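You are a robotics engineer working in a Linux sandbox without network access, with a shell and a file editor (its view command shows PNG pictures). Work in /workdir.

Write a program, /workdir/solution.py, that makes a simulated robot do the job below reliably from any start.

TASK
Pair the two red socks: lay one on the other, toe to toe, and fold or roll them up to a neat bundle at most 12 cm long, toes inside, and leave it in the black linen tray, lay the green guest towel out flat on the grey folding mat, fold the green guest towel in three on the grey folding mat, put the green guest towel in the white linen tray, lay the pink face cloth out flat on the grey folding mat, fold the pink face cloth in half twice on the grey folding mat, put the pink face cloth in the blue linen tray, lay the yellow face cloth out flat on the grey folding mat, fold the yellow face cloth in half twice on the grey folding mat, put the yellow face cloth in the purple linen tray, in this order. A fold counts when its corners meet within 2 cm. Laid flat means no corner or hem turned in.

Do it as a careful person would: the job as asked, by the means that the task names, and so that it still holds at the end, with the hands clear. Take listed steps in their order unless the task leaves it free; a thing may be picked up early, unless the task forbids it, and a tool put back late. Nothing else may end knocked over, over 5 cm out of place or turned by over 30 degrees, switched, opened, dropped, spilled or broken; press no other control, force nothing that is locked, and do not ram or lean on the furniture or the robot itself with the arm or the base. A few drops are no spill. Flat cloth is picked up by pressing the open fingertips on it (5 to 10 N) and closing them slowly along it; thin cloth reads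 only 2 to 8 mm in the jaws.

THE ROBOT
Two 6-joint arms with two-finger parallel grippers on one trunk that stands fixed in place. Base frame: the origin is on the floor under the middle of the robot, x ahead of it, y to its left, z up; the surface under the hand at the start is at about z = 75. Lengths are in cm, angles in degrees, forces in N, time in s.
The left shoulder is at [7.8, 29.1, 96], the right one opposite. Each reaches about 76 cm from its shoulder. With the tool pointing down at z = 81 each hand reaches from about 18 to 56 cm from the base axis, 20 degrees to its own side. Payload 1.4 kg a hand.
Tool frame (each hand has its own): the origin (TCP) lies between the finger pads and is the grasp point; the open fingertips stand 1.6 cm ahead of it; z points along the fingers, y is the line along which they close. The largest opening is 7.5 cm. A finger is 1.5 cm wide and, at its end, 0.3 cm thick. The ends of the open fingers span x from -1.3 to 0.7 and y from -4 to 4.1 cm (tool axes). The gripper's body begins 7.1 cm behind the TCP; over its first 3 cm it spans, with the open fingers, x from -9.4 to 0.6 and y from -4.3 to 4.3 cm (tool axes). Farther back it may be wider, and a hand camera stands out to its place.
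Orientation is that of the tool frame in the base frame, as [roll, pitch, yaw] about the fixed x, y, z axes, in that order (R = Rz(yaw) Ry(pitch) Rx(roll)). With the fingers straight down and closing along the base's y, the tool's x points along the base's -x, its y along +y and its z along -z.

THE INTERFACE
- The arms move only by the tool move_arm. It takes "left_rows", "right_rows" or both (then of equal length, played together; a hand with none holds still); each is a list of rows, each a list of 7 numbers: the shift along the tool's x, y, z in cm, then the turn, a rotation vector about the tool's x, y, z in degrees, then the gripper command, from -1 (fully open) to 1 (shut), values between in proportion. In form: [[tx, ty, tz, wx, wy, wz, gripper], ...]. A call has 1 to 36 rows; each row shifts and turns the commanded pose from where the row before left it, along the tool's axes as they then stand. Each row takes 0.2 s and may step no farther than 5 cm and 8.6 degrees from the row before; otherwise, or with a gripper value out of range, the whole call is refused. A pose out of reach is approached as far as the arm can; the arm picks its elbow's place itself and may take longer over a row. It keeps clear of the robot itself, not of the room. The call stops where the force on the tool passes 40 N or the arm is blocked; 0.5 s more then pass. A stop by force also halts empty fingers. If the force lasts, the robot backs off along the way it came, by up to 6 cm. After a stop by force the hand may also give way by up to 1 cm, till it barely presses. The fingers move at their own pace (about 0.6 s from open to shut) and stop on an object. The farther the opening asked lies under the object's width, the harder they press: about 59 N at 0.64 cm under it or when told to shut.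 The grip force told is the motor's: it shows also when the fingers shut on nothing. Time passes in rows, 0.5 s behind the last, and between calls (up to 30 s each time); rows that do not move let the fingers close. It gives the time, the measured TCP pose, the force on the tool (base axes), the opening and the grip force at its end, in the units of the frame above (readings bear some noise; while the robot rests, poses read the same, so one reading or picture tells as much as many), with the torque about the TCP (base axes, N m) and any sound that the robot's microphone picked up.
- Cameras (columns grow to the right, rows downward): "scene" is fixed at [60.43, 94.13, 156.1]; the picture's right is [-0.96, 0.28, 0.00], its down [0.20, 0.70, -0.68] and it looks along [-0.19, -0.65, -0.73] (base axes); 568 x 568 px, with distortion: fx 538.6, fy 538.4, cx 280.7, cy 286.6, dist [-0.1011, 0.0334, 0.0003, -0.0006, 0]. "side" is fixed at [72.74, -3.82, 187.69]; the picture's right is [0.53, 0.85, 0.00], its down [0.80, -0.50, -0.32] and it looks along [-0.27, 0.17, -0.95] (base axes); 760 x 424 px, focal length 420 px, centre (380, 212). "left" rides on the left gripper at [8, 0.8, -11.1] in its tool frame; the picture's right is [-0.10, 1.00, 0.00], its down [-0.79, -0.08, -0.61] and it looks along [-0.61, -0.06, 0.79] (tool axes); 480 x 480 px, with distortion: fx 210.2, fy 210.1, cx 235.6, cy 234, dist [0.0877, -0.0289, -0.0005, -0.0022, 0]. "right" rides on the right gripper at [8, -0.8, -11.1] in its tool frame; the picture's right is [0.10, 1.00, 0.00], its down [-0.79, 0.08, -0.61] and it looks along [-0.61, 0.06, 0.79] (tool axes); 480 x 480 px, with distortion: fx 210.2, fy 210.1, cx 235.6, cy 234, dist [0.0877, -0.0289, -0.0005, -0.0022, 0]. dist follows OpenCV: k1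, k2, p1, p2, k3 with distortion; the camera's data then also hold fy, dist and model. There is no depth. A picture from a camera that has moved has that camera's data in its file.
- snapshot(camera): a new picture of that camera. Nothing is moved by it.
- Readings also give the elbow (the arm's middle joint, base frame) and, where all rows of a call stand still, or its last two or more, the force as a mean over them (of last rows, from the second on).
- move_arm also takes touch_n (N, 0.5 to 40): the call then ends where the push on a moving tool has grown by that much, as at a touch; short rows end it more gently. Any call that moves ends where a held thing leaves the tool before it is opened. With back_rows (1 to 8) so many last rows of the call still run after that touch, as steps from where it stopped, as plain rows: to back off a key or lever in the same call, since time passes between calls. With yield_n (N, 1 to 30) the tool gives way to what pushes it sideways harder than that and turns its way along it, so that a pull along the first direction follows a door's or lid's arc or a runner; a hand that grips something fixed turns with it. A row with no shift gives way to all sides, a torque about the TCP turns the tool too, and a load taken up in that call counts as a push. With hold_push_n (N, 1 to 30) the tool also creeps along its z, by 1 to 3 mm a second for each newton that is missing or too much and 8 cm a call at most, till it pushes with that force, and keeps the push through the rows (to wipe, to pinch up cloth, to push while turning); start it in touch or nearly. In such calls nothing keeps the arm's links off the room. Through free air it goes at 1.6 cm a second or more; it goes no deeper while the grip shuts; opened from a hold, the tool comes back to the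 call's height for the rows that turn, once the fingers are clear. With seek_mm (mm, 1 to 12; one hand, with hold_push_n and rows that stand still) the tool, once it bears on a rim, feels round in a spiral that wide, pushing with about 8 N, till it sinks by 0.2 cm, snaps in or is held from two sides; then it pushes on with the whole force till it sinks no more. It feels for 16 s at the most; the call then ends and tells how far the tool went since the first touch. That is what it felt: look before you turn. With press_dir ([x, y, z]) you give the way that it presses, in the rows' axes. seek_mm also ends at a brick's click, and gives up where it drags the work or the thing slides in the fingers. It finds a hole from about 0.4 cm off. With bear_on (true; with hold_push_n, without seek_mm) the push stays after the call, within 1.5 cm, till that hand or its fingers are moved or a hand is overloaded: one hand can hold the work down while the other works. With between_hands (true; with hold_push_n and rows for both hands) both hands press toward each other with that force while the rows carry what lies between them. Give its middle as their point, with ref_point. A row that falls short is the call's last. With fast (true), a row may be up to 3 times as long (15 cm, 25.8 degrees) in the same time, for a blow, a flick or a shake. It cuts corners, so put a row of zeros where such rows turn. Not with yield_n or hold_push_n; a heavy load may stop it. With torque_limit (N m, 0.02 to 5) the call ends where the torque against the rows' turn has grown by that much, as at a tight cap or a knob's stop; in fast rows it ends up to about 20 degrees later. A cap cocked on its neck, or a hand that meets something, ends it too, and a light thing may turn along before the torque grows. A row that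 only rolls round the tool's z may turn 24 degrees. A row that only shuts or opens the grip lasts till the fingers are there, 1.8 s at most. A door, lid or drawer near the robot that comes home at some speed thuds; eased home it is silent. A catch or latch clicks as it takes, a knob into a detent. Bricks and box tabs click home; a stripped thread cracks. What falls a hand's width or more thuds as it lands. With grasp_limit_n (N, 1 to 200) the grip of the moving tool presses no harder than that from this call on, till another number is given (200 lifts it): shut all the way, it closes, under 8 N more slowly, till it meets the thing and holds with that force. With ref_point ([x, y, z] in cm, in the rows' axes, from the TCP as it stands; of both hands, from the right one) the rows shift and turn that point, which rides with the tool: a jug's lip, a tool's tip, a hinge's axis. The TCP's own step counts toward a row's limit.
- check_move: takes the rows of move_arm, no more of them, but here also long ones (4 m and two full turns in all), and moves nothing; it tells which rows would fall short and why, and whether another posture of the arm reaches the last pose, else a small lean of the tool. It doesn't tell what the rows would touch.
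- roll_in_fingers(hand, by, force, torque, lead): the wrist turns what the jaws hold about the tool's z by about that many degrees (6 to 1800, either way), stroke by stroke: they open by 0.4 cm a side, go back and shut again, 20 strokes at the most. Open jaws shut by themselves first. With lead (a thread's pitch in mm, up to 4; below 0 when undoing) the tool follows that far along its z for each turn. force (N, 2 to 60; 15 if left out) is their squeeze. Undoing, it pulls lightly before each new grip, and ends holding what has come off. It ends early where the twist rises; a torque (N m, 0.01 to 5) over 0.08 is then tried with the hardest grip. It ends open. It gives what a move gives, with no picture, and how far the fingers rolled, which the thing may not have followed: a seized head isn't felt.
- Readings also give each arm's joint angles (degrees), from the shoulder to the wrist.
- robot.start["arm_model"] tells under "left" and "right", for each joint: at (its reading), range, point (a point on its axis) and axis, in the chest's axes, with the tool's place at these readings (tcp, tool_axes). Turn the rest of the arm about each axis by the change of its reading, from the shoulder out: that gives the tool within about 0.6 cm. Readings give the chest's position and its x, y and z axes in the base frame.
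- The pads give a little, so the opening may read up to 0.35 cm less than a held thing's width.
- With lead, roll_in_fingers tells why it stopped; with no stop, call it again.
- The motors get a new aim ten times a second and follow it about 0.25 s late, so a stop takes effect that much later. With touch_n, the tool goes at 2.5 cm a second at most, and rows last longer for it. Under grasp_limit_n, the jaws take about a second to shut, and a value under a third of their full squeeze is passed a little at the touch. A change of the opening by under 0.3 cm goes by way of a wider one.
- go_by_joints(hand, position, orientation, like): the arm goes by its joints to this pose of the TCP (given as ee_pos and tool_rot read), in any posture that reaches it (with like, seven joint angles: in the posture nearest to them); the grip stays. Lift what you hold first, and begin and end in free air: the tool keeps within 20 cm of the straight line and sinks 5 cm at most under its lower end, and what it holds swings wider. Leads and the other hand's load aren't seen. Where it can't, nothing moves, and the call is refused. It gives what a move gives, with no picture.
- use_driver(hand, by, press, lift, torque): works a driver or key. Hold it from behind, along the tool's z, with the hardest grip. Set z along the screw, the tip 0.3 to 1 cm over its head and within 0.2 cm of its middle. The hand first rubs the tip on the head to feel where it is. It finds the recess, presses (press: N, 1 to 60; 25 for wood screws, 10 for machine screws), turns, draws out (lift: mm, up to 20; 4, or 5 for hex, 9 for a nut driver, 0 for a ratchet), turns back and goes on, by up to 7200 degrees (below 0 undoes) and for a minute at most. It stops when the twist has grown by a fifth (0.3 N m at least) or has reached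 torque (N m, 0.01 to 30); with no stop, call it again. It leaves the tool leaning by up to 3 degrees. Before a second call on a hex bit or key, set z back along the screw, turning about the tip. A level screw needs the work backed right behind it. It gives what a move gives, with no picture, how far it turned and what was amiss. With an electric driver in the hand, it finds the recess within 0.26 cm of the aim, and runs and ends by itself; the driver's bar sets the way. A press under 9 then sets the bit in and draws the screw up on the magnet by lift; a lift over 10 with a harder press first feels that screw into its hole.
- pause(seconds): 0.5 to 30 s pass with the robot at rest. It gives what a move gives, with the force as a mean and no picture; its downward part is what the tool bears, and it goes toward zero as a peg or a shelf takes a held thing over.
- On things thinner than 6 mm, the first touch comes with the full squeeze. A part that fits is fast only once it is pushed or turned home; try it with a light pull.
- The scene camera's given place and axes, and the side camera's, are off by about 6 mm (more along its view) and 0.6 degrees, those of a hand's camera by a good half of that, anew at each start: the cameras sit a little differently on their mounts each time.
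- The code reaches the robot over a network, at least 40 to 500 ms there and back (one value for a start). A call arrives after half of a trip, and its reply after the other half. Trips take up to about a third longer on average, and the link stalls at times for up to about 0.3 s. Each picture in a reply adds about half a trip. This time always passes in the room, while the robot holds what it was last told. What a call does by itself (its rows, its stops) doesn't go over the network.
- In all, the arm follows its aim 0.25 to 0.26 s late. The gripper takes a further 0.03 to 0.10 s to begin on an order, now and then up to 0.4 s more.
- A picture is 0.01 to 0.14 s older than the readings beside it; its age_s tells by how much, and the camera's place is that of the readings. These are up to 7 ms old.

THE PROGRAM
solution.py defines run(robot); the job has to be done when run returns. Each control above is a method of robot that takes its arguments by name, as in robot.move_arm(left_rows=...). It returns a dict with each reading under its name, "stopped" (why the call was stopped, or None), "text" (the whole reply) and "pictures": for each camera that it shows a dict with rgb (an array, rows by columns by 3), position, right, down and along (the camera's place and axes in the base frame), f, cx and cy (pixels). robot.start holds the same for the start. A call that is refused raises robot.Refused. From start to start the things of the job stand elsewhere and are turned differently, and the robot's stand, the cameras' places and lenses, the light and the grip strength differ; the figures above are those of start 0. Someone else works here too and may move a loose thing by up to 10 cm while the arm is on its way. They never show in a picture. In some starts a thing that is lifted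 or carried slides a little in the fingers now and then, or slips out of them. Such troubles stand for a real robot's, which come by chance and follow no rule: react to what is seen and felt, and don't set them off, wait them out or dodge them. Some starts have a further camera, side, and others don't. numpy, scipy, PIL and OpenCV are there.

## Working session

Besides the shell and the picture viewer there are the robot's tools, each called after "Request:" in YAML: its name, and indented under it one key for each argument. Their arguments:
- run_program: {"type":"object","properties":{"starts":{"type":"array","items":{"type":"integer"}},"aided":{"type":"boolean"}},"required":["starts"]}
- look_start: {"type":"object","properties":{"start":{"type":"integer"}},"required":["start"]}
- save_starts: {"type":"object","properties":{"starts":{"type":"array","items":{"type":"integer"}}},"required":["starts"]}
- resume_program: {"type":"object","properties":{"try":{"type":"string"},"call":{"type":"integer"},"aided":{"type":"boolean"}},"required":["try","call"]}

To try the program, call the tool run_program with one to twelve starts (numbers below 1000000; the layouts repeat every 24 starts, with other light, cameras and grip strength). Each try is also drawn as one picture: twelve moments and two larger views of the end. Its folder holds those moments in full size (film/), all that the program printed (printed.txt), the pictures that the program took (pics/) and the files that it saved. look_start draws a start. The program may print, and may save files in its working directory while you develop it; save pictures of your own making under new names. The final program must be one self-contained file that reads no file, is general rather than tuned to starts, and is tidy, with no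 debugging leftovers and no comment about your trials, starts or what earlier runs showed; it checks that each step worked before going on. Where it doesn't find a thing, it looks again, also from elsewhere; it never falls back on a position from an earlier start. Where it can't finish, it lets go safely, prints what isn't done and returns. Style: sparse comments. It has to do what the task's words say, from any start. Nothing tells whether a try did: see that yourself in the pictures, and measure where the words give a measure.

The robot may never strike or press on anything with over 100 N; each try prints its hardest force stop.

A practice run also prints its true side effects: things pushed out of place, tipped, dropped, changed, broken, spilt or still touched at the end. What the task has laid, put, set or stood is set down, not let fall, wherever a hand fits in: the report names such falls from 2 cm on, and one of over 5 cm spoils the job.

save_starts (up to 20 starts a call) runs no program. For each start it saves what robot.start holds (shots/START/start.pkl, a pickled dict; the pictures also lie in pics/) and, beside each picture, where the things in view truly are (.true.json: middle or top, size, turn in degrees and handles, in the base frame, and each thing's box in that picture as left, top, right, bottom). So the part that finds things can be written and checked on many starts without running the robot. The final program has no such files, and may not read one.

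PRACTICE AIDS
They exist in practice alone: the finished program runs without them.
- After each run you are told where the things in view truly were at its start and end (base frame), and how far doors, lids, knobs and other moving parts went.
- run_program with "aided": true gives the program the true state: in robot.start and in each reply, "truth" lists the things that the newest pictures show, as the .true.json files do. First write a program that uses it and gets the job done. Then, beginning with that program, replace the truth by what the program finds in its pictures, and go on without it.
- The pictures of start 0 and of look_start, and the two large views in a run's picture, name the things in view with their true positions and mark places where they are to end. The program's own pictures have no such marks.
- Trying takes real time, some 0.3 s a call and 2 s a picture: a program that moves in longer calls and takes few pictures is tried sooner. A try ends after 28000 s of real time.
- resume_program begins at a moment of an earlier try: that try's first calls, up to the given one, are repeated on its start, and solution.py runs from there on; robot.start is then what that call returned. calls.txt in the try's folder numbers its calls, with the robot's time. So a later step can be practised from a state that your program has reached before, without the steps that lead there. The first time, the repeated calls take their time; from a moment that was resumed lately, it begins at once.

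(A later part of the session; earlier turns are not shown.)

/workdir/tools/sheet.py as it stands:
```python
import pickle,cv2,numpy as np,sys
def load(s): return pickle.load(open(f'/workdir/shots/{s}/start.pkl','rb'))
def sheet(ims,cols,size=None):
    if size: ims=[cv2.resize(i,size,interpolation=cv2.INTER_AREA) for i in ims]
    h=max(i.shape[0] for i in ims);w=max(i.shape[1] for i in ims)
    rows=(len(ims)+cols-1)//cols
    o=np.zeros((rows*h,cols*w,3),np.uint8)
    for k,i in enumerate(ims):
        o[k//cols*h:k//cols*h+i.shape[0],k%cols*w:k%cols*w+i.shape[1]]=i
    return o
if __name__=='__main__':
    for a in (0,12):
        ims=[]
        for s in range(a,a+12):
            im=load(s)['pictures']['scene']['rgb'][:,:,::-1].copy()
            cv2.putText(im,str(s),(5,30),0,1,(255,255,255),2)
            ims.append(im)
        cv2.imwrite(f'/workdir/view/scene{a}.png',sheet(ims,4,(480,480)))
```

```bash
cd /workdir; cat src/g_cloth.py src/dev.py src/x_e2.py
```

```text
# ---------------------------------------------------------------- laying out and folding

CORNER_BITE = 3.0  # from a corner's tip to the inner finger


class Linen:
    def __init__(self, colour, kind, size, tray):
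        self.colour, self.name, self.size, self.tray = colour, f"{colour} {kind}", size, tray
        self.diagonal = math.hypot(*size)


def spaced(points, step=7.0):
    """The polyline after its first point, with no leg longer than `step`."""
    return [p for a, b in zip(points, points[1:]) for p in np.linspace(a, b, math.ceil(norm(b - a) / step + 1e-6) + 1)[1:]]


def off_square(corners, size):
    """How far a quad's sides and diagonals are from those of a rectangle of that size."""
    s = sides(corners)
    s = np.roll(s, 1) if (s[0] + s[2] < s[1] + s[3]) == (size[0] > size[1]) else s
    return max(np.abs(s - np.tile(size, 2)).max(), abs(norm(corners[0] - corners[2]) - norm(corners[1] - corners[3])) / 2)


class Folder(Hands):
    """Lays linen out on the mat and folds it."""

    def on_mat(self, x, y):
        return self.world.x[:2] + toward(self.world.x[2]) * x + toward(self.world.x[2] + 90) * y

    def overhang(self, pts):
        rel = (pts - self.world.x[:2]) @ rot([0, 0, self.world.x[2]])[:2, :2]
        return (np.abs(rel) - np.array(MAT_SIZE) / 2).max(-1)

    def lies_flat(self, linen, outline):
        quad = outline.quad()
        self.robot.say("flat?", sides(quad), outline.misfit(quad), off_square(quad, linen.size), self.overhang(quad).max())  #DEV
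        return outline.misfit(quad) < 1.0 and off_square(quad, linen.size) < 1.8 and self.overhang(quad).max() < 2.0

    def rate(self, linen, outline, known):
        """The outline's corners, each with its chance of being one of the cloth's own."""
        corners = outline.corners()
        for c in corners:
            c.chance = 0.05 + 0.6 * math.exp(-((c.angle - 85) / 25) ** 2 - (c.blunt / 1.0) ** 2)
        self.robot.oracle(linen, outline, corners, known)  #DEV
        return corners

    def pair_spots(self, left, right):
        """Spots for two corners, with the turn that brings each to lie outward when the cloth is laid."""
        spots, turn = {}, wrap(self.world.x[2] + 90 - heading(left.point - right.point))
        for h, c in zip(HANDS, (left, right)):
            out = wrap(SIDE[h] * (c.out + turn) - 90) + 90
            twist = SIDE[h] * ((125 if out > 60 else -55) - out)
            spots[h] = Spot(c.point - CORNER_BITE * toward(c.out), c.out, 40, ends=self.on_mat(0, 12 * SIDE[h]), turn=turn + twist)
        return spots

    def next_hold(self, linen, outline, corners):
        """The spots, for one hand or two, that promise to open the cloth most."""
        long, short = linen.size
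        options = []
        for i, a in enumerate(corners):
            spot = Spot(a.point - CORNER_BITE * toward(a.out), a.out, 60)
            worth = 0.12 * a.chance + 0.001 * norm(a.point - outline.centre)
            options += [(worth, {h: spot}) for h in HANDS]
            for b in corners[:i]:
                d = norm(a.point - b.point)
                on_edge = outline.distance(np.linspace(a.point, b.point, 12)).max() < 2.5
                worth = 0.3 if d > long + 1.5 else 1.0 if d > long - 4 and on_edge else 0.45 if d > short + 1.5 else 0.35
                if long > short and d < short + 1.5:
                    worth = 0.05 if on_edge and d > short - 4 else 0.2
                if d > 12:
                    options += [(worth * a.chance * b.chance, self.pair_spots(*pair)) for pair in ((a, b), (b, a))]
        best = (0.0, None)
        for worth, spots in sorted(options, key=lambda o: -o[0]):
            if worth <= best[0]:
                break
            cost = self.plan_pinch(spots)[0]
            if len(spots) == 2:
                cost += (wrap(heading(spots["left"].point - spots["right"].point) - 90) / 70) ** 2
            if cost < BLOCKED:
                best = max(best, (worth / (1 + 0.08 * cost), spots), key=lambda o: o[0])
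        return best[1]

    def drape(self, linen):
        """Lets the cloth hang from one hand and lays it down trailing. Returns where its two ends should be."""
        (hand, grip), best = next(iter(self.held.items())), (1e9,)
        for way in range(0, 360, 15):
            for share in (1.0, 0.85, 0.7):
                for x in (-3, 0, 3):
                    for y in (-8, -4, 0, 4, 8):
                        half = toward(way) * share * (linen.diagonal - 2) / 2
                        ends = self.on_mat(x, y) + np.array([-half, half])
                        own = np.linalg.norm(ends - arm_base(hand), axis=1)
                        both = np.linalg.norm(ends[np.argsort(-ends[:, 1])] - [arm_base(h) for h in HANDS], axis=1)
                        beyond = np.r_[self.overhang(ends) + 1, own - 55, 24 - own, both - 52, 23 - ends[:, 0]]
                        cost = (np.maximum(beyond, 0).sum() + 14 * (1 - share) + 3 * toward(way)[0] ** 2 + abs(x) / 3
                                + norm(ends[0] - grip.tip[:2]) / 40)
                        best = min(best, (cost, way, ends), key=lambda o: o[0])
        _, way, (tail, head) = best
        yaw = heading(-perp(grip.axes[:2, 1]))
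        facing = heading(head - arm_base(hand)) + wrap(way + 90 - heading(head - arm_base(hand)), 180)
        top = at(tail - 2 * toward(way), MAT_Z + linen.diagonal - 1)
        up = spaced([grip.tip, at(grip.tip + 0.2 * (top - grip.tip), MAT_Z + 18), top])
        down = spaced([top, at(head - 2 * toward(way), MAT_Z + 2.5), at(head, MAT_Z + 1.2)])
        frames = [grip.turned(t * wrap(facing - yaw)) for t in np.linspace(0, 1, len(up) + 1)[1:]]
        self.carry({hand: list(zip(up + down, frames + frames[-1:] * len(down)))}, 4.5)
        self.let_go([hand])
        return [head + 2 * toward(way), tail]

    def spread(self, linen, spots):
        """Lifts the cloth with both hands, draws it taut and lays it down toward the robot. Returns the held corners."""
        tips, depth = np.array([self.held[h].tip for h in HANDS]), linen.size[1]
        span, angle = norm(tips[0] - tips[1]) - 1.0, heading(tips[0] - tips[1])
        ahead, turn = at(toward(self.world.x[2]), 0), wrap(self.world.x[2] + 90 - angle)
        room = (MAT_SIZE[1] - linen.size[0]) / 2 - 1.5
        end = at(self.on_mat(3.5 - depth / 2, np.clip(-self.world.x[1], -room, room)), MAT_Z + 0.9)
        top = end + ahead * (depth + 0.5) + UP * (depth - 0.5)

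        def stops(middles, spans, shares):
            spans, shares = (np.broadcast_to(a, len(middles)) for a in (spans, shares))
            return {h: [(m + at(toward(angle + t * turn), 0) * s * SIDE[h] / 2,
                         self.held[h].turned(t * (spots[h].turn + spots[h].out - self.held[h].out)))
                        for m, s, t in zip(middles, spans, shares)] for h in HANDS}

        start = tips.mean(0)
        up = spaced([start, start + 4 * UP, at(start + 0.3 * (top - start), MAT_Z + 16), top], 6)
        self.carry(stops(up, span, np.linspace(0, 1, len(up))), 4.5)
        if self.holding(HANDS):
            why = self.carry(stops([top] * 3, np.linspace(span, linen.diagonal - 2, 4)[1:], 1), 1.0, touch_n=5.0)
            span = norm(self.tip("left") - self.tip("right"))
            self.robot.say("taut", why, span, self.force("left"), self.force("right"), self.gap("left"), self.gap("right"))  #DEV
            self.robot.truth_say(linen.name)  #DEV
            span -= 1.2
        down = [top] + spaced([top, end + 3 * ahead + 1.5 * UP, end], 6)
        self.carry(stops(down, span, 1), 3.5)
        known = [self.tip(h)[:2] + toward(self.world.x[2] + 125 * SIDE[h]) * 2 for h in HANDS if self.holding([h])]
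        self.let_go(HANDS)
        return known

    def lay_out(self, linen, outline=None):
        """Brings the linen flat onto the mat and returns its outline."""
        known = []
        for _ in range(self.robot.P.get("rounds", 14)):
            if outline is None:
                outline = self.survey(linen.colour, self.world.mat(shrink=3) if known else None)[0]
            self.robot.truth_say(linen.name)  #DEV
            if self.lies_flat(linen, outline):
                return outline
            spots = self.next_hold(linen, outline, self.rate(linen, outline, known))
            if not spots:
                raise Failed(f"can't reach the {linen.name}")
            self.robot.say("hold", *[x for h, s in spots.items() for x in (h, s.point, s.out, s.turn)])  #DEV
            if self.pinch(linen.colour, outline, spots):
                known, outline = self.spread(linen, spots) if len(spots) == 2 else self.drape(linen), None
            else:
                outline = self.survey(linen.colour, outline.pts)[0]
        raise Failed(f"the {linen.name} won't lie flat")

    def turn_over(self, colour, outline, spots, height, arc=0.55, tilt=0.0, push=7.0):
        """Pinches the spots and takes each along an arc to where it ends, `height` over the mat."""
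        if not self.pinch(colour, outline, spots, push=push):
            return False
        paths = {}
        for h, spot in spots.items():
            grip, end = self.held[h], at(spot.ends, MAT_Z + height)
            way = unit(end - grip.tip)[:2]
            paths[h] = [(grip.tip + (end - grip.tip) * (1 - math.cos(t)) / 2 + UP * arc * norm(end - grip.tip) / 2 * math.sin(t),
                         tipped(-way, tilt * max(0.0, -math.cos(t))) @ grip.turned(t / math.pi * (spot.turn + spot.out - grip.out)))
                        for t in np.linspace(0, math.pi, 10)[1:]]
        why = self.carry(paths, 2.5)
        held = self.holding(spots)
        self.robot.say("over", *[x for h in spots for x in (self.tip(h) - paths[h][-1][0], self.force(h), self.gap(h))])  #DEV
        self.robot.extra_look(spots)  #DEV
        self.let_go(spots, self.robot.P.get("let", 3.0))
        return held and not why

    def fold_plans(self, quad, k, share, bite, opening, over, two):
        """Ways to fold side k of the quad over by that share of its depth, as (cost, spots)."""
        a, b, c, d = np.roll(quad, -k, 0)
        inward, plans = perp(unit(b - a)), []

        def spot(t):
            edge, goal = a + t * (b - a), d + t * (c - d)
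            return Spot(edge + bite * inward, heading(-inward), 12, opening, edge + share * (goal - edge) - (bite - over) * inward)

        t = 2.0 / norm(b - a)
        for spots in ([dict(zip(hands, (spot(t), spot(1 - t)))) for hands in (HANDS, HANDS[::-1])] if two
                      else [{h: spot(0.5)} for h in HANDS]):
            cost, plan = self.plan_pinch(spots)
            cost += self.route({h: [(at(s.ends, MAT_Z + 1), tool_frame(heading(-perp(plan[h][1][:2, 1]))))] for h, s in spots.items()})[0]
            plans.append((cost, spots))
        return plans

    def stow_plan(self, quad, ks, tray, bite, opening):
        """How to take the folded linen by one of the sides ks and which way to lay it into the tray."""
        plans = []
        for k in ks:
            a, b, c, d = np.roll(quad, -k, 0)
            inward, depth = perp(unit(b - a)), norm(c + d - a - b) / 2
            for way in tray.ways(norm(b - a)):
                for h in HANDS:
                    end = tray.centre + toward(way) * (depth / 2 - bite)
                    for flip in (0, 180):
                        spot = Spot((a + b) / 2 + bite * inward, heading(-inward), 12, opening, end, wrap(way + flip - heading(-inward)))
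                        cost, plan = self.plan_pinch({h: spot})
                        R = tool_frame(heading(-perp(plan[h][1][:2, 1])) + spot.turn)
                        cost += 2 * self.route({h: [(at(end, MAT_Z + 1.5), R)]})[0] + abs(spot.turn) / 180 + flip / 180
                        plans.append((cost, {h: spot}, way, depth))
        return min(plans, key=lambda p: p[0])

    def lay_in(self, spots, way, depth, bite, height=1.5):
        """Carries what hangs from the hand over to its spot's end and lays it down trailing."""
        (h, spot), = spots.items()
        grip, hang, ahead = self.held[h], depth - bite, at(toward(way), 0)
        end, turn = at(spot.ends, MAT_Z + height), spot.turn + spot.out - grip.out
        foot, back = at(end - ahead * (hang - 0.5), MAT_Z), at(toward(grip.out + 180), 0)
        top = MAT_Z + hang + 5.0
        up = [grip.tip + back * hang * 0.8 * (1 - math.cos(t)) + UP * hang * math.sin(t) for t in (0.4, 0.8, 1.2)]
        over = spaced([up[-1], at(grip.tip + 0.8 * hang * back, top), at(foot + ahead, top)])
        down = [foot + ahead * 1.0 + UP * (hang + 0.5)] + [
            foot + (end - foot) * math.sin(t) * 0.5 + (end - foot) * t / math.pi + UP * hang * (0.5 * math.cos(t) + 0.5 - t / math.pi)
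            for t in np.linspace(0, math.pi / 2, 6)[1:]]
        frames = [grip.turned(t * turn) for t in np.r_[[0] * len(up), np.linspace(0, 1, len(over)), [1] * len(down)]]
        poses = self.route({h: list(zip(up + over + down, frames))})[1][h]
        self.go({h: poses[:-len(down)]}, 3.5)
        self.robot.extra_look(spots, "scene")  #DEV
        self.go({h: poses[-len(down):]}, 2.0)
        self.robot.say("in", self.tip(h) - end, self.force(h), self.gap(h))  #DEV
        self.let_go([h], 2.0)


class Tray:
    def __init__(self, centre, yaw, size):
        self.centre, self.yaw, self.size = centre, yaw, size

    def ways(self, width):
        """The headings along which something this wide can be laid in."""
        return [self.yaw + 90 * k for k in range(4) if self.size[(k + 1) % 2] > width - 3]

    def corners(self, grow=0.0):
        return rectangle(self.centre, self.yaw, np.add(self.size, 2 * grow))
import os, pickle, time, json, traceback
class TimeUp(BaseException): pass
class Tap:
    """dev only: records every call"""
    def __init__(self, robot, cap=1e9):
        self.r=robot; self.start=robot.start; self.Refused=robot.Refused; self.t0=time.time(); self.time=robot.start.get('time_s',0); self.cap=cap
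        self.f=open('log.pkl','wb'); self.out=open('say.txt','w'); self.n=0; self.P={}
        self.no=int(os.getcwd().split('start')[-1].split('_')[0]); self.T={}; self.take(robot.start); self.k=0; self.rng=np.random.default_rng(self.no+int(self.t0)%1000*1000)
        self.use_oracle=False
    def take(self,r):
        k=0
        for t in r.get('truth',[]):
            n=t['name']
            if n=='red sock': n+=str(k); k+=1
            self.T[n]=t
    def __getattr__(self, name):
        def call(**kw):
            if time.time()-self.t0>self.cap: raise TimeUp()
            r=getattr(self.r,name)(**kw); self.n+=1
            self.take(r)
            if 'time_s' in r: self.time=r['time_s']
            pickle.dump((name,kw,{k:v for k,v in r.items() if k!='pictures'},time.time()-self.t0),self.f); self.f.flush()
            if name=='move_arm':
                w=[l for l in r['text'].split('\n') if not l.startswith(('time_s','left_','right_','chest','left joints allow','right joints allow')) and 'changed by as much' not in l]
                if w: self.say('   !',' | '.join(w)[:200])
            return r
        return call
    def say(self,*a):
        f=lambda x:np.round(x,2 if np.size(x)==1 else 1).tolist() if isinstance(x,(np.ndarray,float,np.floating)) else x
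        print('[#%d %.0f/%.0f]'%(self.n,self.time,time.time()-self.t0),*[str(f(x)).replace(', ',',') for x in a],file=self.out,flush=True)
    def off(self):
        return at(self.rig.world.x[:2]-np.array(self.T['grey folding mat']['top'][:2]),0)
    def true(self,name,key='own_corners'): return np.array(self.T[name][key])+self.off()
    def truth_say(self,name):
        if name in self.T: self.say('   true',self.true(name),self.T[name]['lies_open'],self.T[name]['top_z'])
    def keep(self,tag,views,found=(),**more):
        self.k+=1; os.makedirs('v',exist_ok=True)
        vs=[]
        for view in views:
            d={k:v for k,v in view.__dict__.items() if k not in('ch','free')}; d['free']=np.packbits(view.free>0.5); d['cast']=self.rig.world.cast.get(view.name); vs.append(d)
        pickle.dump(dict(views=vs,mat=self.rig.world.x[:3].copy(),T=dict(self.T),n=self.n,pts=[o.pts for o in found],**more),open('v/%03d_%s.pkl'%(self.k,tag),'wb'))
    def extra_look(self,hands,cam=None):
        if self.P.get('extra'):
            for h in ([cam] if cam else hands): self.keep('extra',[self.rig.look(h)])
    def oracle(self,linen,outline,corners,known):
        if linen.name not in self.T: return
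        C=self.true(linen.name)[:,:2]
        pickle.dump((self.k,linen.colour,known),open('known.pkl','ab'))
        d=[np.linalg.norm(C-c.point,axis=1).min() for c in corners]
        self.say('   cand',[(round(c.chance,2),round(float(x),1)) for c,x in zip(corners,d) if c.chance>0.15 or x<2])
        if self.use_oracle:
            for c,x in zip(corners,d): c.chance=0.95 if x<1.3 else 0.5 if x<2.2 else 0.03
    def result(self,**kw):
        kw={k:(v.tolist() if isinstance(v,np.ndarray) else v) for k,v in kw.items()}; kw['k']=self.k; kw['no']=self.no; kw['n']=self.n
        print(json.dumps(kw,default=float),file=open('res.jsonl','a'))
    def pick(self,*a): return a[self.rng.integers(len(a))]
LINENS=[Linen('green','guest towel',(40.0,25.0),'white'),Linen('pink','face cloth',(25.0,25.0),'blue'),Linen('yellow','face cloth',(25.0,25.0),'purple')]
def true_tray(tap,n):
    t=tap.T[n]; return Tray(tap.true(n,'top')[:2],t['yaw'],t['size'])
def best(plans): return min(plans,key=lambda p:p[0])
def socks(tap,f):
    P=dict(bite=tap.pick(2.0,2.6),opening=tap.pick(3.4,4.2),folds=tap.pick(2,3),arc=tap.pick(0.6,0.9),lift=tap.pick('across','soft','edge'),swap=tap.pick(0,1))
    tap.say('SOCKS',P); bite,op=P['bite'],P['opening']
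    T=lambda:np.array([np.r_[tap.true('red sock%d'%k),[tap.true('red sock%d'%k,'neck')]] for k in (0,1)])
    found=f.survey('red',f.world.mat(shrink=2)); S=sorted((Sock(o) for o in found[:2]),key=lambda s:s.bend[0])
    low,top=S[::-1] if P['swap'] else S
    tap.say('socks',[np.round([s.toe,s.bend,s.cuff],1).tolist() for s in S])
    spots={'left':Spot(top.cuff-bite*top.leg,heading(top.leg),25,op),'right':Spot(top.toe-(bite+.4)*top.foot,heading(top.foot),25,op)}
    ends={'left':low.cuff-bite*low.leg,'right':low.toe-(bite+.4)*low.foot}; turn={'left':wrap(heading(low.leg)-heading(top.leg)),'right':wrap(heading(low.foot)-heading(top.foot))}
    if not f.pinch('red',top.outline,spots): raise Failed('sock pinch')
    out=low.bend-(ends['left']+ends['right'])/2; sag=norm(out); out=at(unit(out),0)
    paths={}
    for h in HANDS:
        g=f.held[h]; e=at(ends[h],MAT_Z+1.2)
        pts=spaced([g.tip,g.tip+out*2+UP*(sag+5),e+out*(sag+3)+UP*(sag+4),e+out*1.5+UP*0.8,e],5)
        paths[h]=[(p,g.turned(min(1,2*t)*(turn[h]+spots[h].out-g.out))) for p,t in zip(pts,np.linspace(0,1,len(pts)))]
    n=min(map(len,paths.values()))
    paths={h:[p[i] for i in np.round(np.linspace(0,len(p)-1,n)).astype(int)] for h,p in paths.items()}
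    f.carry(paths,3.0); f.let_go(HANDS)
    o=f.survey('red',low.outline.pts)[0]; t=T(); tap.say('paired',o.area/low.outline.area,(t[1]-t[0])[:,:2]); tap.result(what='pair',T=t,**P)
    s=Sock(o)
    def one(o,spot,height,arc):
        spots=best([(f.plan_pinch({h:spot})[0]+norm(spot.ends-arm_base(h))/30,{h:spot}) for h in HANDS])[1]
        ok=f.turn_over('red',o,spots,height,arc); o=f.survey('red',o.pts,CLOTH_Z+0.8)[0]
        tap.say('sockfold',ok,sides(o.quad()),T(),tap.T['red sock0']['top_z'],tap.T['red sock1']['top_z']); tap.result(what='sockfold',T=T(),quad=o.quad(),**P); return o
    foot=norm(s.toe-s.bend); leg=s.leg; b=bite+0.6; turn=wrap(heading(leg)-heading(-s.foot))
    def ends_of(o):
        u=(o.cells-o.centre)@leg; return o.centre+leg*u.min(),o.centre+leg*u.max()
    if P['folds']==2:
        o=one(o,Spot(s.toe-b*s.foot,heading(s.foot),25,op+.6,s.bend+leg*(foot-b-1),turn),1.5,P['arc'])
        a,c=ends_of(o); o=one(o,Spot(a+leg*3,heading(-leg),25,5.0,c-leg*2.5),2.6,P['arc']+.15)
    else:
        o=one(o,Spot(s.toe-b*s.foot,heading(s.foot),25,op+.6,s.bend+s.foot*(b-.5)),1.5,P['arc']+.1)
        L=((o.cells-s.bend)@s.foot).max(); a=s.bend+s.foot*L
        o=one(o,Spot(a-3*s.foot,heading(s.foot),25,5.0,s.bend+leg*(L-3),turn),2.2,P['arc']+.15)
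        a,c=ends_of(o); o=one(o,Spot(c-leg*b,heading(leg),25,op+.6,a+leg*(b+.5)),3.2,P['arc']+.3)
    tray=true_tray(tap,'linen sock'); a,c=ends_of(o); L=norm(c-a)
    if P['lift']=='edge':
        e,d=(c,leg) if P['folds']==2 else (a,-leg); cands=[Spot(e-d*3.5,heading(d),25,5.5)]
    else: cands=[Spot(o.centre-perp(leg)*3.75,heading(perp(leg)),15,7.5)]
    h='left'; spot=cands[0]
    spots=best([(f.plan_pinch({h:spot})[0]+max(0,norm(tray.centre-arm_base(h))-55),{h:spot}) for h in HANDS])[1]; h,=spots
    if not f.pinch('red',o,spots,hover=6,grip=jaws(2.5) if P['lift']=='soft' else SHUT): raise Failed('bundle')
    g=f.held[h]; way=unit(tray.centre-arm_base(h)); far=norm(tray.centre-arm_base(h))
    end=at(tray.centre-way*(3.0 if P['lift']=='edge' else np.clip(far-64,0,2.5)),MAT_Z+2.0)
    yaw=heading(-perp(g.axes[:2,1])); turn=wrap(heading(way)-yaw)
    pts=spaced([g.tip,g.tip+UP*12,at(end,MAT_Z+14),end])
    cost,poses=f.route({h:[(p,g.turned(turn*min(1,1.5*t))) for p,t in zip(pts,np.linspace(0,1,len(pts)))]})
    f.go(poses,3.5); tap.say('tray',cost,far,f.tip(h)-end,f.gap(h),f.force(h)); tap.keep('extra',[f.look(h)])
    f.let_go([h],4.0 if P['lift']=='edge' else 5.0,away=-way*2,rise=7)
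    o=f.survey('red',tray.corners(),CLOTH_Z+1.2)[0]; tap.say('stowed',sides(o.quad()),o.centre-tray.centre,T()); tap.result(what='sockstow',T=T(),quad=o.quad(),**P)
def linen_job(tap,f,L):
    tap.say('LINEN',L.name)
    o=f.lay_out(L); q=o.quad(); C=lambda:tap.true(L.name)
    tap.result(what='flat',name=L.name,C=C(),quad=q)
    towel=L.size[0]>L.size[1]; last=None
    for step in range(2):
        P=dict(bite=tap.pick(1.6,2.2),opening=tap.pick(3.0,3.8),arc=tap.pick(0.45,0.7,0.95),tilt=tap.pick(0,0,30),two=tap.pick(0,0,1) if towel or step==0 else 0)
        s=sides(q)
        if towel: ks=[k for k in range(4) if abs(unit(q[(k+1)%4]-q[k])[0])>0.7]
        else: ks=list(range(4)) if step==0 else [k for k in range(4) if s[k]<s.mean()]
        if towel and step: ks=[k for k in ks if perp(unit(q[(k+1)%4]-q[k]))@last<0]
        share=2/3 if towel and step==0 else 1.0
        for two in (P['two'],0):
            cost,spots,k=best([(c+tap.rng.uniform(0,1),sp,k) for k in ks for c,sp in f.fold_plans(q,k,share,P['bite']+0.4*step*(not towel),P['opening']+0.6*step*(not towel),0,two)])
            if cost<7: break
        P['two']=two; last=perp(unit(q[(k+1)%4]-q[k])); C0=C(); q0=q
        tap.say('FOLD',step,P,cost,list(spots),last)
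        ok=f.turn_over(L.colour,o,spots,1.0+0.5*step,P['arc'],P['tilt'])
        o=f.survey(L.colour,o.pts,CLOTH_Z+0.3*(step+1))[0]; q=o.quad(); tap.truth_say(L.name); tap.say('folded',ok,sides(q),o.misfit(q))
        tap.result(what='fold',name=L.name,step=step,C0=C0,C=C(),q0=q0,quad=q,side=k,way=last,ok=ok,misfit=o.misfit(q),top=tap.T[L.name]['top_z'],**P)
    tray=true_tray(tap,{'white':'linen towel','blue':'linen pink','purple':'linen yellow'}[L.tray])
    P=dict(bite=tap.pick(2.0,2.8),opening=tap.pick(4.0,5.0),mode=tap.pick('open','open','crease'))
    ks=[k for k in range(4) if perp(unit(q[(k+1)%4]-q[k]))@last*(1 if P['mode']=='crease' else -1)>0.7]
    cost,spots,way,depth=f.stow_plan(q,ks,tray,P['bite'],P['opening'])
    if cost>7: P['mode']='any'; cost,spots,way,depth=f.stow_plan(q,range(4),tray,P['bite'],P['opening'])
    tap.say('STOW',P,cost,list(spots),way,depth); C0=C()
    if not f.pinch(L.colour,o,spots): raise Failed('stow pinch')
    f.lay_in(spots,way,depth,P['bite'])
    o=f.survey(L.colour,tray.corners(),CLOTH_Z+0.7)[0]; q=o.quad(); tap.truth_say(L.name); tap.say('stowed',sides(q),o.centre-tray.centre)
    tap.result(what='stow',name=L.name,C0=C0,C=C(),quad=q,tray=tray.centre,way=way,**P)
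def setup(robot,cap):
    tap=Tap(robot,cap); f=Folder(tap); tap.rig=f; d=robot.start
    f.world.find_mat(f.mask_arms(View('scene',d['pictures']['scene'])))
    for c in ('scene','left','right'): f.view_of(c,d['pictures'][c],tips=c in HANDS)
    return tap,f
def run(robot):
    tap,f=setup(robot,CAP); tap.use_oracle=True; tap.P.update(extra=1,rounds=7)
    k=tap.no%3
    try:
        for job in [lambda:socks(tap,f)]+[lambda L=L:linen_job(tap,f,L) for L in LINENS[k:]+LINENS[:k]]:
            try: job()
            except Exception:
                tap.say(traceback.format_exc()[-500:]); f.let_go(HANDS)
    except (Exception,TimeUp): tap.say(traceback.format_exc()[-700:])
CAP=1500
```

```bash
cd /workdir; cat tools/fake.py tools/vs.py tools/lg.py tools/sel.py; ls tools; ls runs | tail -30; df -h . | tail -1
```

```text
"""dry run of solution.py against a kinematic stand-in with paper-like cloth, to catch crashes"""
import sys,os,json,pickle,time,numpy as np,cv2
from scipy.spatial.transform import Rotation
s=int(sys.argv[1]); G={}
os.system(f'rm -rf /tmp/dry_start{s}'); os.makedirs(f'/tmp/dry_start{s}',exist_ok=True); os.chdir(f'/tmp/dry_start{s}')
exec(open('/workdir/solution.py').read(),G)
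H=G['HANDS']; unit=G['unit']; toward=G['toward']
def rgb(t,g=130): t=G['TINTS'][t] if isinstance(t,str) else t; return [min(255,(g+4)*np.exp(t[0])-4),g,min(255,(g+4)*np.exp(t[1])-4)]
def fill(poly):
    lo=poly.min(0)-1; m=np.zeros((400,400),np.uint8); cv2.fillPoly(m,[np.round((poly-lo)/0.15).astype(np.int32)],1)
    return np.argwhere(m)[:,::-1]*0.15+lo
class Fake:
    class Refused(Exception): pass
    def __init__(self):
        self.start=d=pickle.load(open(f'/workdir/shots/{s}/start.pkl','rb'))
        self.T=T=json.load(open(f'/workdir/shots/{s}/pics/000_scene.true.json'))['things']
        self.P={h:(np.array(d[h+'_ee_pos']),Rotation.from_euler('xyz',d[h+'_tool_rot'],degrees=True).as_matrix()) for h in H}; self.t=0; self.d=dict(d)
        self.C=[]; self.hold={}; self.rays={}
        for t in T:
            if 'own_corners' not in t: continue
            oc=np.array(t['own_corners'])[:,:2]; c=np.array(t['corners'])[:,:2]
            if 'sock' in t['name']:
                n=np.array(t['neck'][:2]); toe=oc[0]; f=unit(oc[1]-oc[0]); w=np.array([f[1],-f[0]])
                poly=np.array([toe+w*2,toe+f*3+w*4,oc[1],oc[2],oc[3],n,toe+f*2-w*1.5])
            else: poly=cv2.convexHull(oc.astype(np.float32))[:,0].astype(float)
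            self.C.append(dict(t=t,pts=np.r_[oc,fill(poly)],col=t['name'].split()[0]))
        self.mat=[t for t in T if 'mat' in t['name']][0]
        for n in d['pictures']: d['pictures'][n]=self.render(n)
        d['truth']=self.truth()
    def truth(self):
        for c in self.C: c['t']['own_corners']=np.c_[c['pts'][:4],[75.6]*4].tolist()
        return json.loads(json.dumps(self.T))
    def tip(self,h): p,R=self.P[h]; return (p+1.6*R[:,2])
    def move_arm(self,**kw):
        r=dict(self.d); r['text']='time_s'; r['pictures']={}; r['stopped']=None; rel={}
        for h in H:
            for row in kw.get(h+'_rows',[]):
                p,R=self.P[h]; k=3 if kw.get('fast') else 1
                assert np.linalg.norm(row[:3])<=5*k and np.linalg.norm(row[3:6])<=8.6*k and -1<=row[6]<=1
                p=p+R@row[:3]; R=R@G['rot'](row[3:6]); self.P[h]=p,R; tp=self.tip(h)
                if row[6]>0.3 and h not in self.hold and tp[2]<77:
                    d=[np.linalg.norm(c['pts']-tp[:2],axis=1).min() for c in self.C]; ks=[k for k in range(len(d)) if d[k]<1]
                    if ks: self.hold[h]=(ks,tp,G['heading'](R[:2,1]))
                if row[6]<0.3 and h in self.hold: rel[h]=self.hold.pop(h)+(tp,G['heading'](R[:2,1]))
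                r[h+'_finger_gap']=max(0.3*(h in self.hold),(1-row[6])*3.75)
                q=G['inverse'](h,p,R); sl=np.minimum(q-G['LIMITS'][:,0],G['LIMITS'][:,1]-q).min()
                if sl<-4: print('slack',h,sl.round(),p.round(0),self.t)
            p,R=self.P[h]; r[h+'_ee_pos']=p; r[h+'_tool_rot']=Rotation.from_matrix(R).as_euler('xyz',degrees=True)
        if rel: self.release(list(rel.values()))
        self.t+=0.8+0.2*max(len(v) for k,v in kw.items() if k.endswith('_rows') and isinstance(v,list)); r['time_s']=self.t; self.d=r; r['truth']=self.truth()
        return r
    def release(self,rel):
        a=np.mean([x[1][:2] for x in rel],0); b=np.mean([x[3][:2] for x in rel],0)
        for k in rel[0][0]:
            c=self.C[k]; P=c['pts']
            if np.linalg.norm(b-a)<0.7 and len(rel)==1: continue
            if c['col']!='red' and not c.get('flat'):
                if len(rel)==2: c['flat']=1; q=G['rectangle'](np.array([35.5,self.mat['top'][1]]),3,(25,40 if c['col']=='green' else 25))
                else: m=np.array(self.mat['top'][:2]); q=np.array([m+[0,-15],m+[8,0],m+[0,15],m+[-6,1]])
                c['pts']=np.r_[q,fill(q)]
            elif np.linalg.norm(P-b,axis=1).min()<2:
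                u=unit(b-a); t=(P-(a+b)/2)@u; c['pts']=P-2*np.minimum(t,0)[:,None]*u
            else:
                th=rel[0][4]-rel[0][2]; c['pts']=(P-a)@G['rot']([0,0,th])[:2,:2].T+b
    def render(self,camera):
        p=dict(self.start['pictures'][camera])
        if camera in self.P:
            p0=np.array(self.start[camera+'_ee_pos']); R0=Rotation.from_euler('xyz',self.start[camera+'_tool_rot'],degrees=True).as_matrix(); q,R=self.P[camera]; D=R@R0.T
            p['position']=q+D@(p['position']-p0)
            for k in ('right','down','along'): p[k]=D@p[k]
        v=G['View'](camera,p); h,w=p['rgb'].shape[:2]
        if camera not in self.rays: self.rays[camera]=v.ideal(np.indices((w,h)).T.reshape(-1,2))
        d=self.rays[camera]@v.R.T; xy=(v.pos+d*((75.4-v.pos[2])/np.minimum(d[:,2],-1e-3))[:,None])[:,:2]
        tex=np.zeros((1200,700,3),np.uint8); tex[:]=rgb('wood'); pix=lambda x:np.round((x-[-10,-100])/0.16).astype(np.int32)
        cv2.fillPoly(tex,[pix(G['rectangle'](np.array(self.mat['top'][:2]),self.mat['yaw'],self.mat['size']))],rgb('grey'))
        for t in self.T:
            if t['name'].startswith('linen'):
                col={'sock':rgb('grey',25),'towel':rgb('grey',220),'pink':rgb('blue'),'yellow':rgb('purple',90)}[t['name'].split()[1]]
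                cv2.fillPoly(tex,[pix(G['rectangle'](np.array(t['top'][:2]),t['yaw'],np.array(t['size'])+0.6))],col)
        for c in self.C:
            m=np.zeros(tex.shape[:2],np.uint8); q=np.clip(pix(c['pts']),0,[699,1199]); m[q[:,1],q[:,0]]=1
            tex[cv2.morphologyEx(m,cv2.MORPH_CLOSE,np.ones((3,3),np.uint8))>0]=rgb(c['col'],70 if c['col']=='red' else 130)
        p['rgb']=cv2.remap(tex,((xy-[-10,-100])/0.16).reshape(h,w,2).astype(np.float32),None,cv2.INTER_LINEAR)
        return p
    def snapshot(self,camera):
        self.t+=0.4
        return {'pictures':{camera:self.render(camera)},'text':'','truth':self.truth(),'time_s':self.t}
if __name__=='__main__':
    G['View'].fingertips=lambda self,g:g
    t0=time.process_time(); G['run'](Fake()); print(open('say.txt').read()[-int(sys.argv[2]) if len(sys.argv)>2 else -600:]); print('cpu',time.process_time()-t0)
"""vs.py COLS SIZE globs...: sheet of kept views; TOP=half (cm) draws them from above around the outline"""
import pickle,glob,sys,cv2,numpy as np,os
sys.path.insert(0,'/workdir/tools')
from sheet import sheet
G={}
exec(''.join(open(f'/workdir/src/{n}.py').read()+'\n' for n in 'a_base b_view c_world d_rig e_see'.split()),G)
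def lv(f): return pickle.load(open(f,'rb'))
def mkview(d):
    v=G['View'](d['name'],dict(rgb=d['rgb'],position=d['pos'],right=d['R'][:,0],down=d['R'][:,1],along=d['R'][:,2],f=d['K'][0,0],fy=d['K'][1,1],cx=d['K'][0,2],cy=d['K'][1,2],dist=d['dist']))
    v.free=np.unpackbits(d['free'])[:v.free.size].reshape(v.free.shape).astype(np.float32)
    c=d.get('cast')
    if c is not None and len(c)==3: v.ch-=c
    else: v.balance(np.r_[c if c is not None else (0,0),4.4],G['raised'](np.mgrid[18:66:1.5,-45:45:1.5].reshape(2,-1).T,75.3))
    return v
def top(views,centre,half,size,z=75.7):
    g=np.indices((size,size)).transpose(1,2,0)*(2*half/(size-1)); grid=G['raised'](centre+half-g,z)
    out=np.zeros((size,size,3),np.uint8); best=np.zeros((size,size))
    for v in views:
        uv=v.project(grid); w=(G['sample'](np.ones_like(v.free),uv)>0.99)*(0.01+(G['sample'](v.free,uv)>0.99))*(v.K[0,0]*(v.pos[2]-z)/((grid-v.pos)**2).sum(-1))
        im=cv2.remap(v.rgb,uv.astype(np.float32),None,cv2.INTER_CUBIC); m=w>best; out[m]=im[m][:,::-1]; best=np.maximum(best,w)
    return out,lambda p:tuple(np.round((centre+half-np.array(p)[:2])[::-1]*(size-1)/(2*half)).astype(int).tolist())
def pic(f,size=None,half=None):
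    d=lv(f)
    if half and d['pts']:
        P=np.concatenate(d['pts']); c=(P.max(0)+P.min(0))/2
        im,px=top([mkview(v) for v in d['views']],c,half,size)
        if os.environ.get('GAM'): im=(255*(im/255.)**0.6).astype(np.uint8)
        col=os.path.basename(f)[4:-4]
        if 'grey folding mat' in d['T'] and not os.environ.get('PLAIN'):
            off=d['mat'][:2]-np.array(d['T']['grey folding mat']['top'][:2])
            for n,t in d['T'].items():
                if n.startswith(col) and 'own_corners' in t:
                    for k,p in enumerate(t['own_corners']): cv2.circle(im,px(np.array(p[:2])+off),3,[(255,0,0),(0,0,0),(255,255,255),(255,0,255)][k],1)
    else:
        im=d['views'][0]['rgb'][:,:,::-1].copy()
        if d['views'][0]['name']!='scene': im=im[::-1,::-1].copy()
        if size: im=cv2.resize(im,(size,size),interpolation=cv2.INTER_AREA)
    cv2.putText(im,f.split('/')[-3].split('_start')[-1]+' '+os.path.basename(f)[:-4]+' #%d'%d['n'],(4,14),0,0.45,(0,255,255),1)
    return im
if __name__=='__main__':
    fs=[f for p in sys.argv[3:] for f in sorted(glob.glob('/workdir/runs/'+p+('' if p.endswith('.pkl') else '.pkl')))]
    cv2.imwrite('/workdir/view/a.png',sheet([pic(f,int(sys.argv[2]),float(os.environ.get('TOP',0))) for f in fs],int(sys.argv[1]))); print(len(fs))
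import pickle,glob,sys
import numpy as np, cv2
sys.path.insert(0,'/workdir/tools')
from sheet import sheet
def log(run):
    out=[]
    with open(f'/workdir/runs/{run}/log.pkl','rb') as f:
        while True:
            try: out.append(pickle.load(f))
            except Exception: break
    return out
def extra(r):
    return [l for l in r['text'].split('\n') if not l.startswith(('time_s','left_','right_','chest','left joints allow','right joints allow'))]
import sys,glob,os,pickle,cv2
sys.path.insert(0,'/workdir/tools')
from vs import *
fs=[f for s in sys.argv[4:] for f in sorted(glob.glob(f'/workdir/runs/{s}/v/*.pkl')) if f.split('_')[-1][:-4] in('green','pink','yellow')]
cv2.imwrite('/workdir/view/a.png',sheet([pic(f,int(sys.argv[2]),float(sys.argv[3])) for f in fs],int(sys.argv[1]))); print(len(fs))
corners.py
fake.py
fitc.py
flat.py
lg.py
pinches.py
replay.py
sel.py
sheet.py
vs.py
004_start2
004_start7
005_start1
005_start10
005_start13
005_start14
005_start18
005_start23
005_start25
005_start30
005_start34
005_start37
005_start38
005_start6
006_start2
006_start3
007_start0
007_start1
007_start12
007_start13
007_start15
007_start17
007_start2
007_start4
007_start5
007_start6
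007_start7
007_start8
008_start2
008_start3
/dev/vda        252G  3.5G   78G   5% /
```

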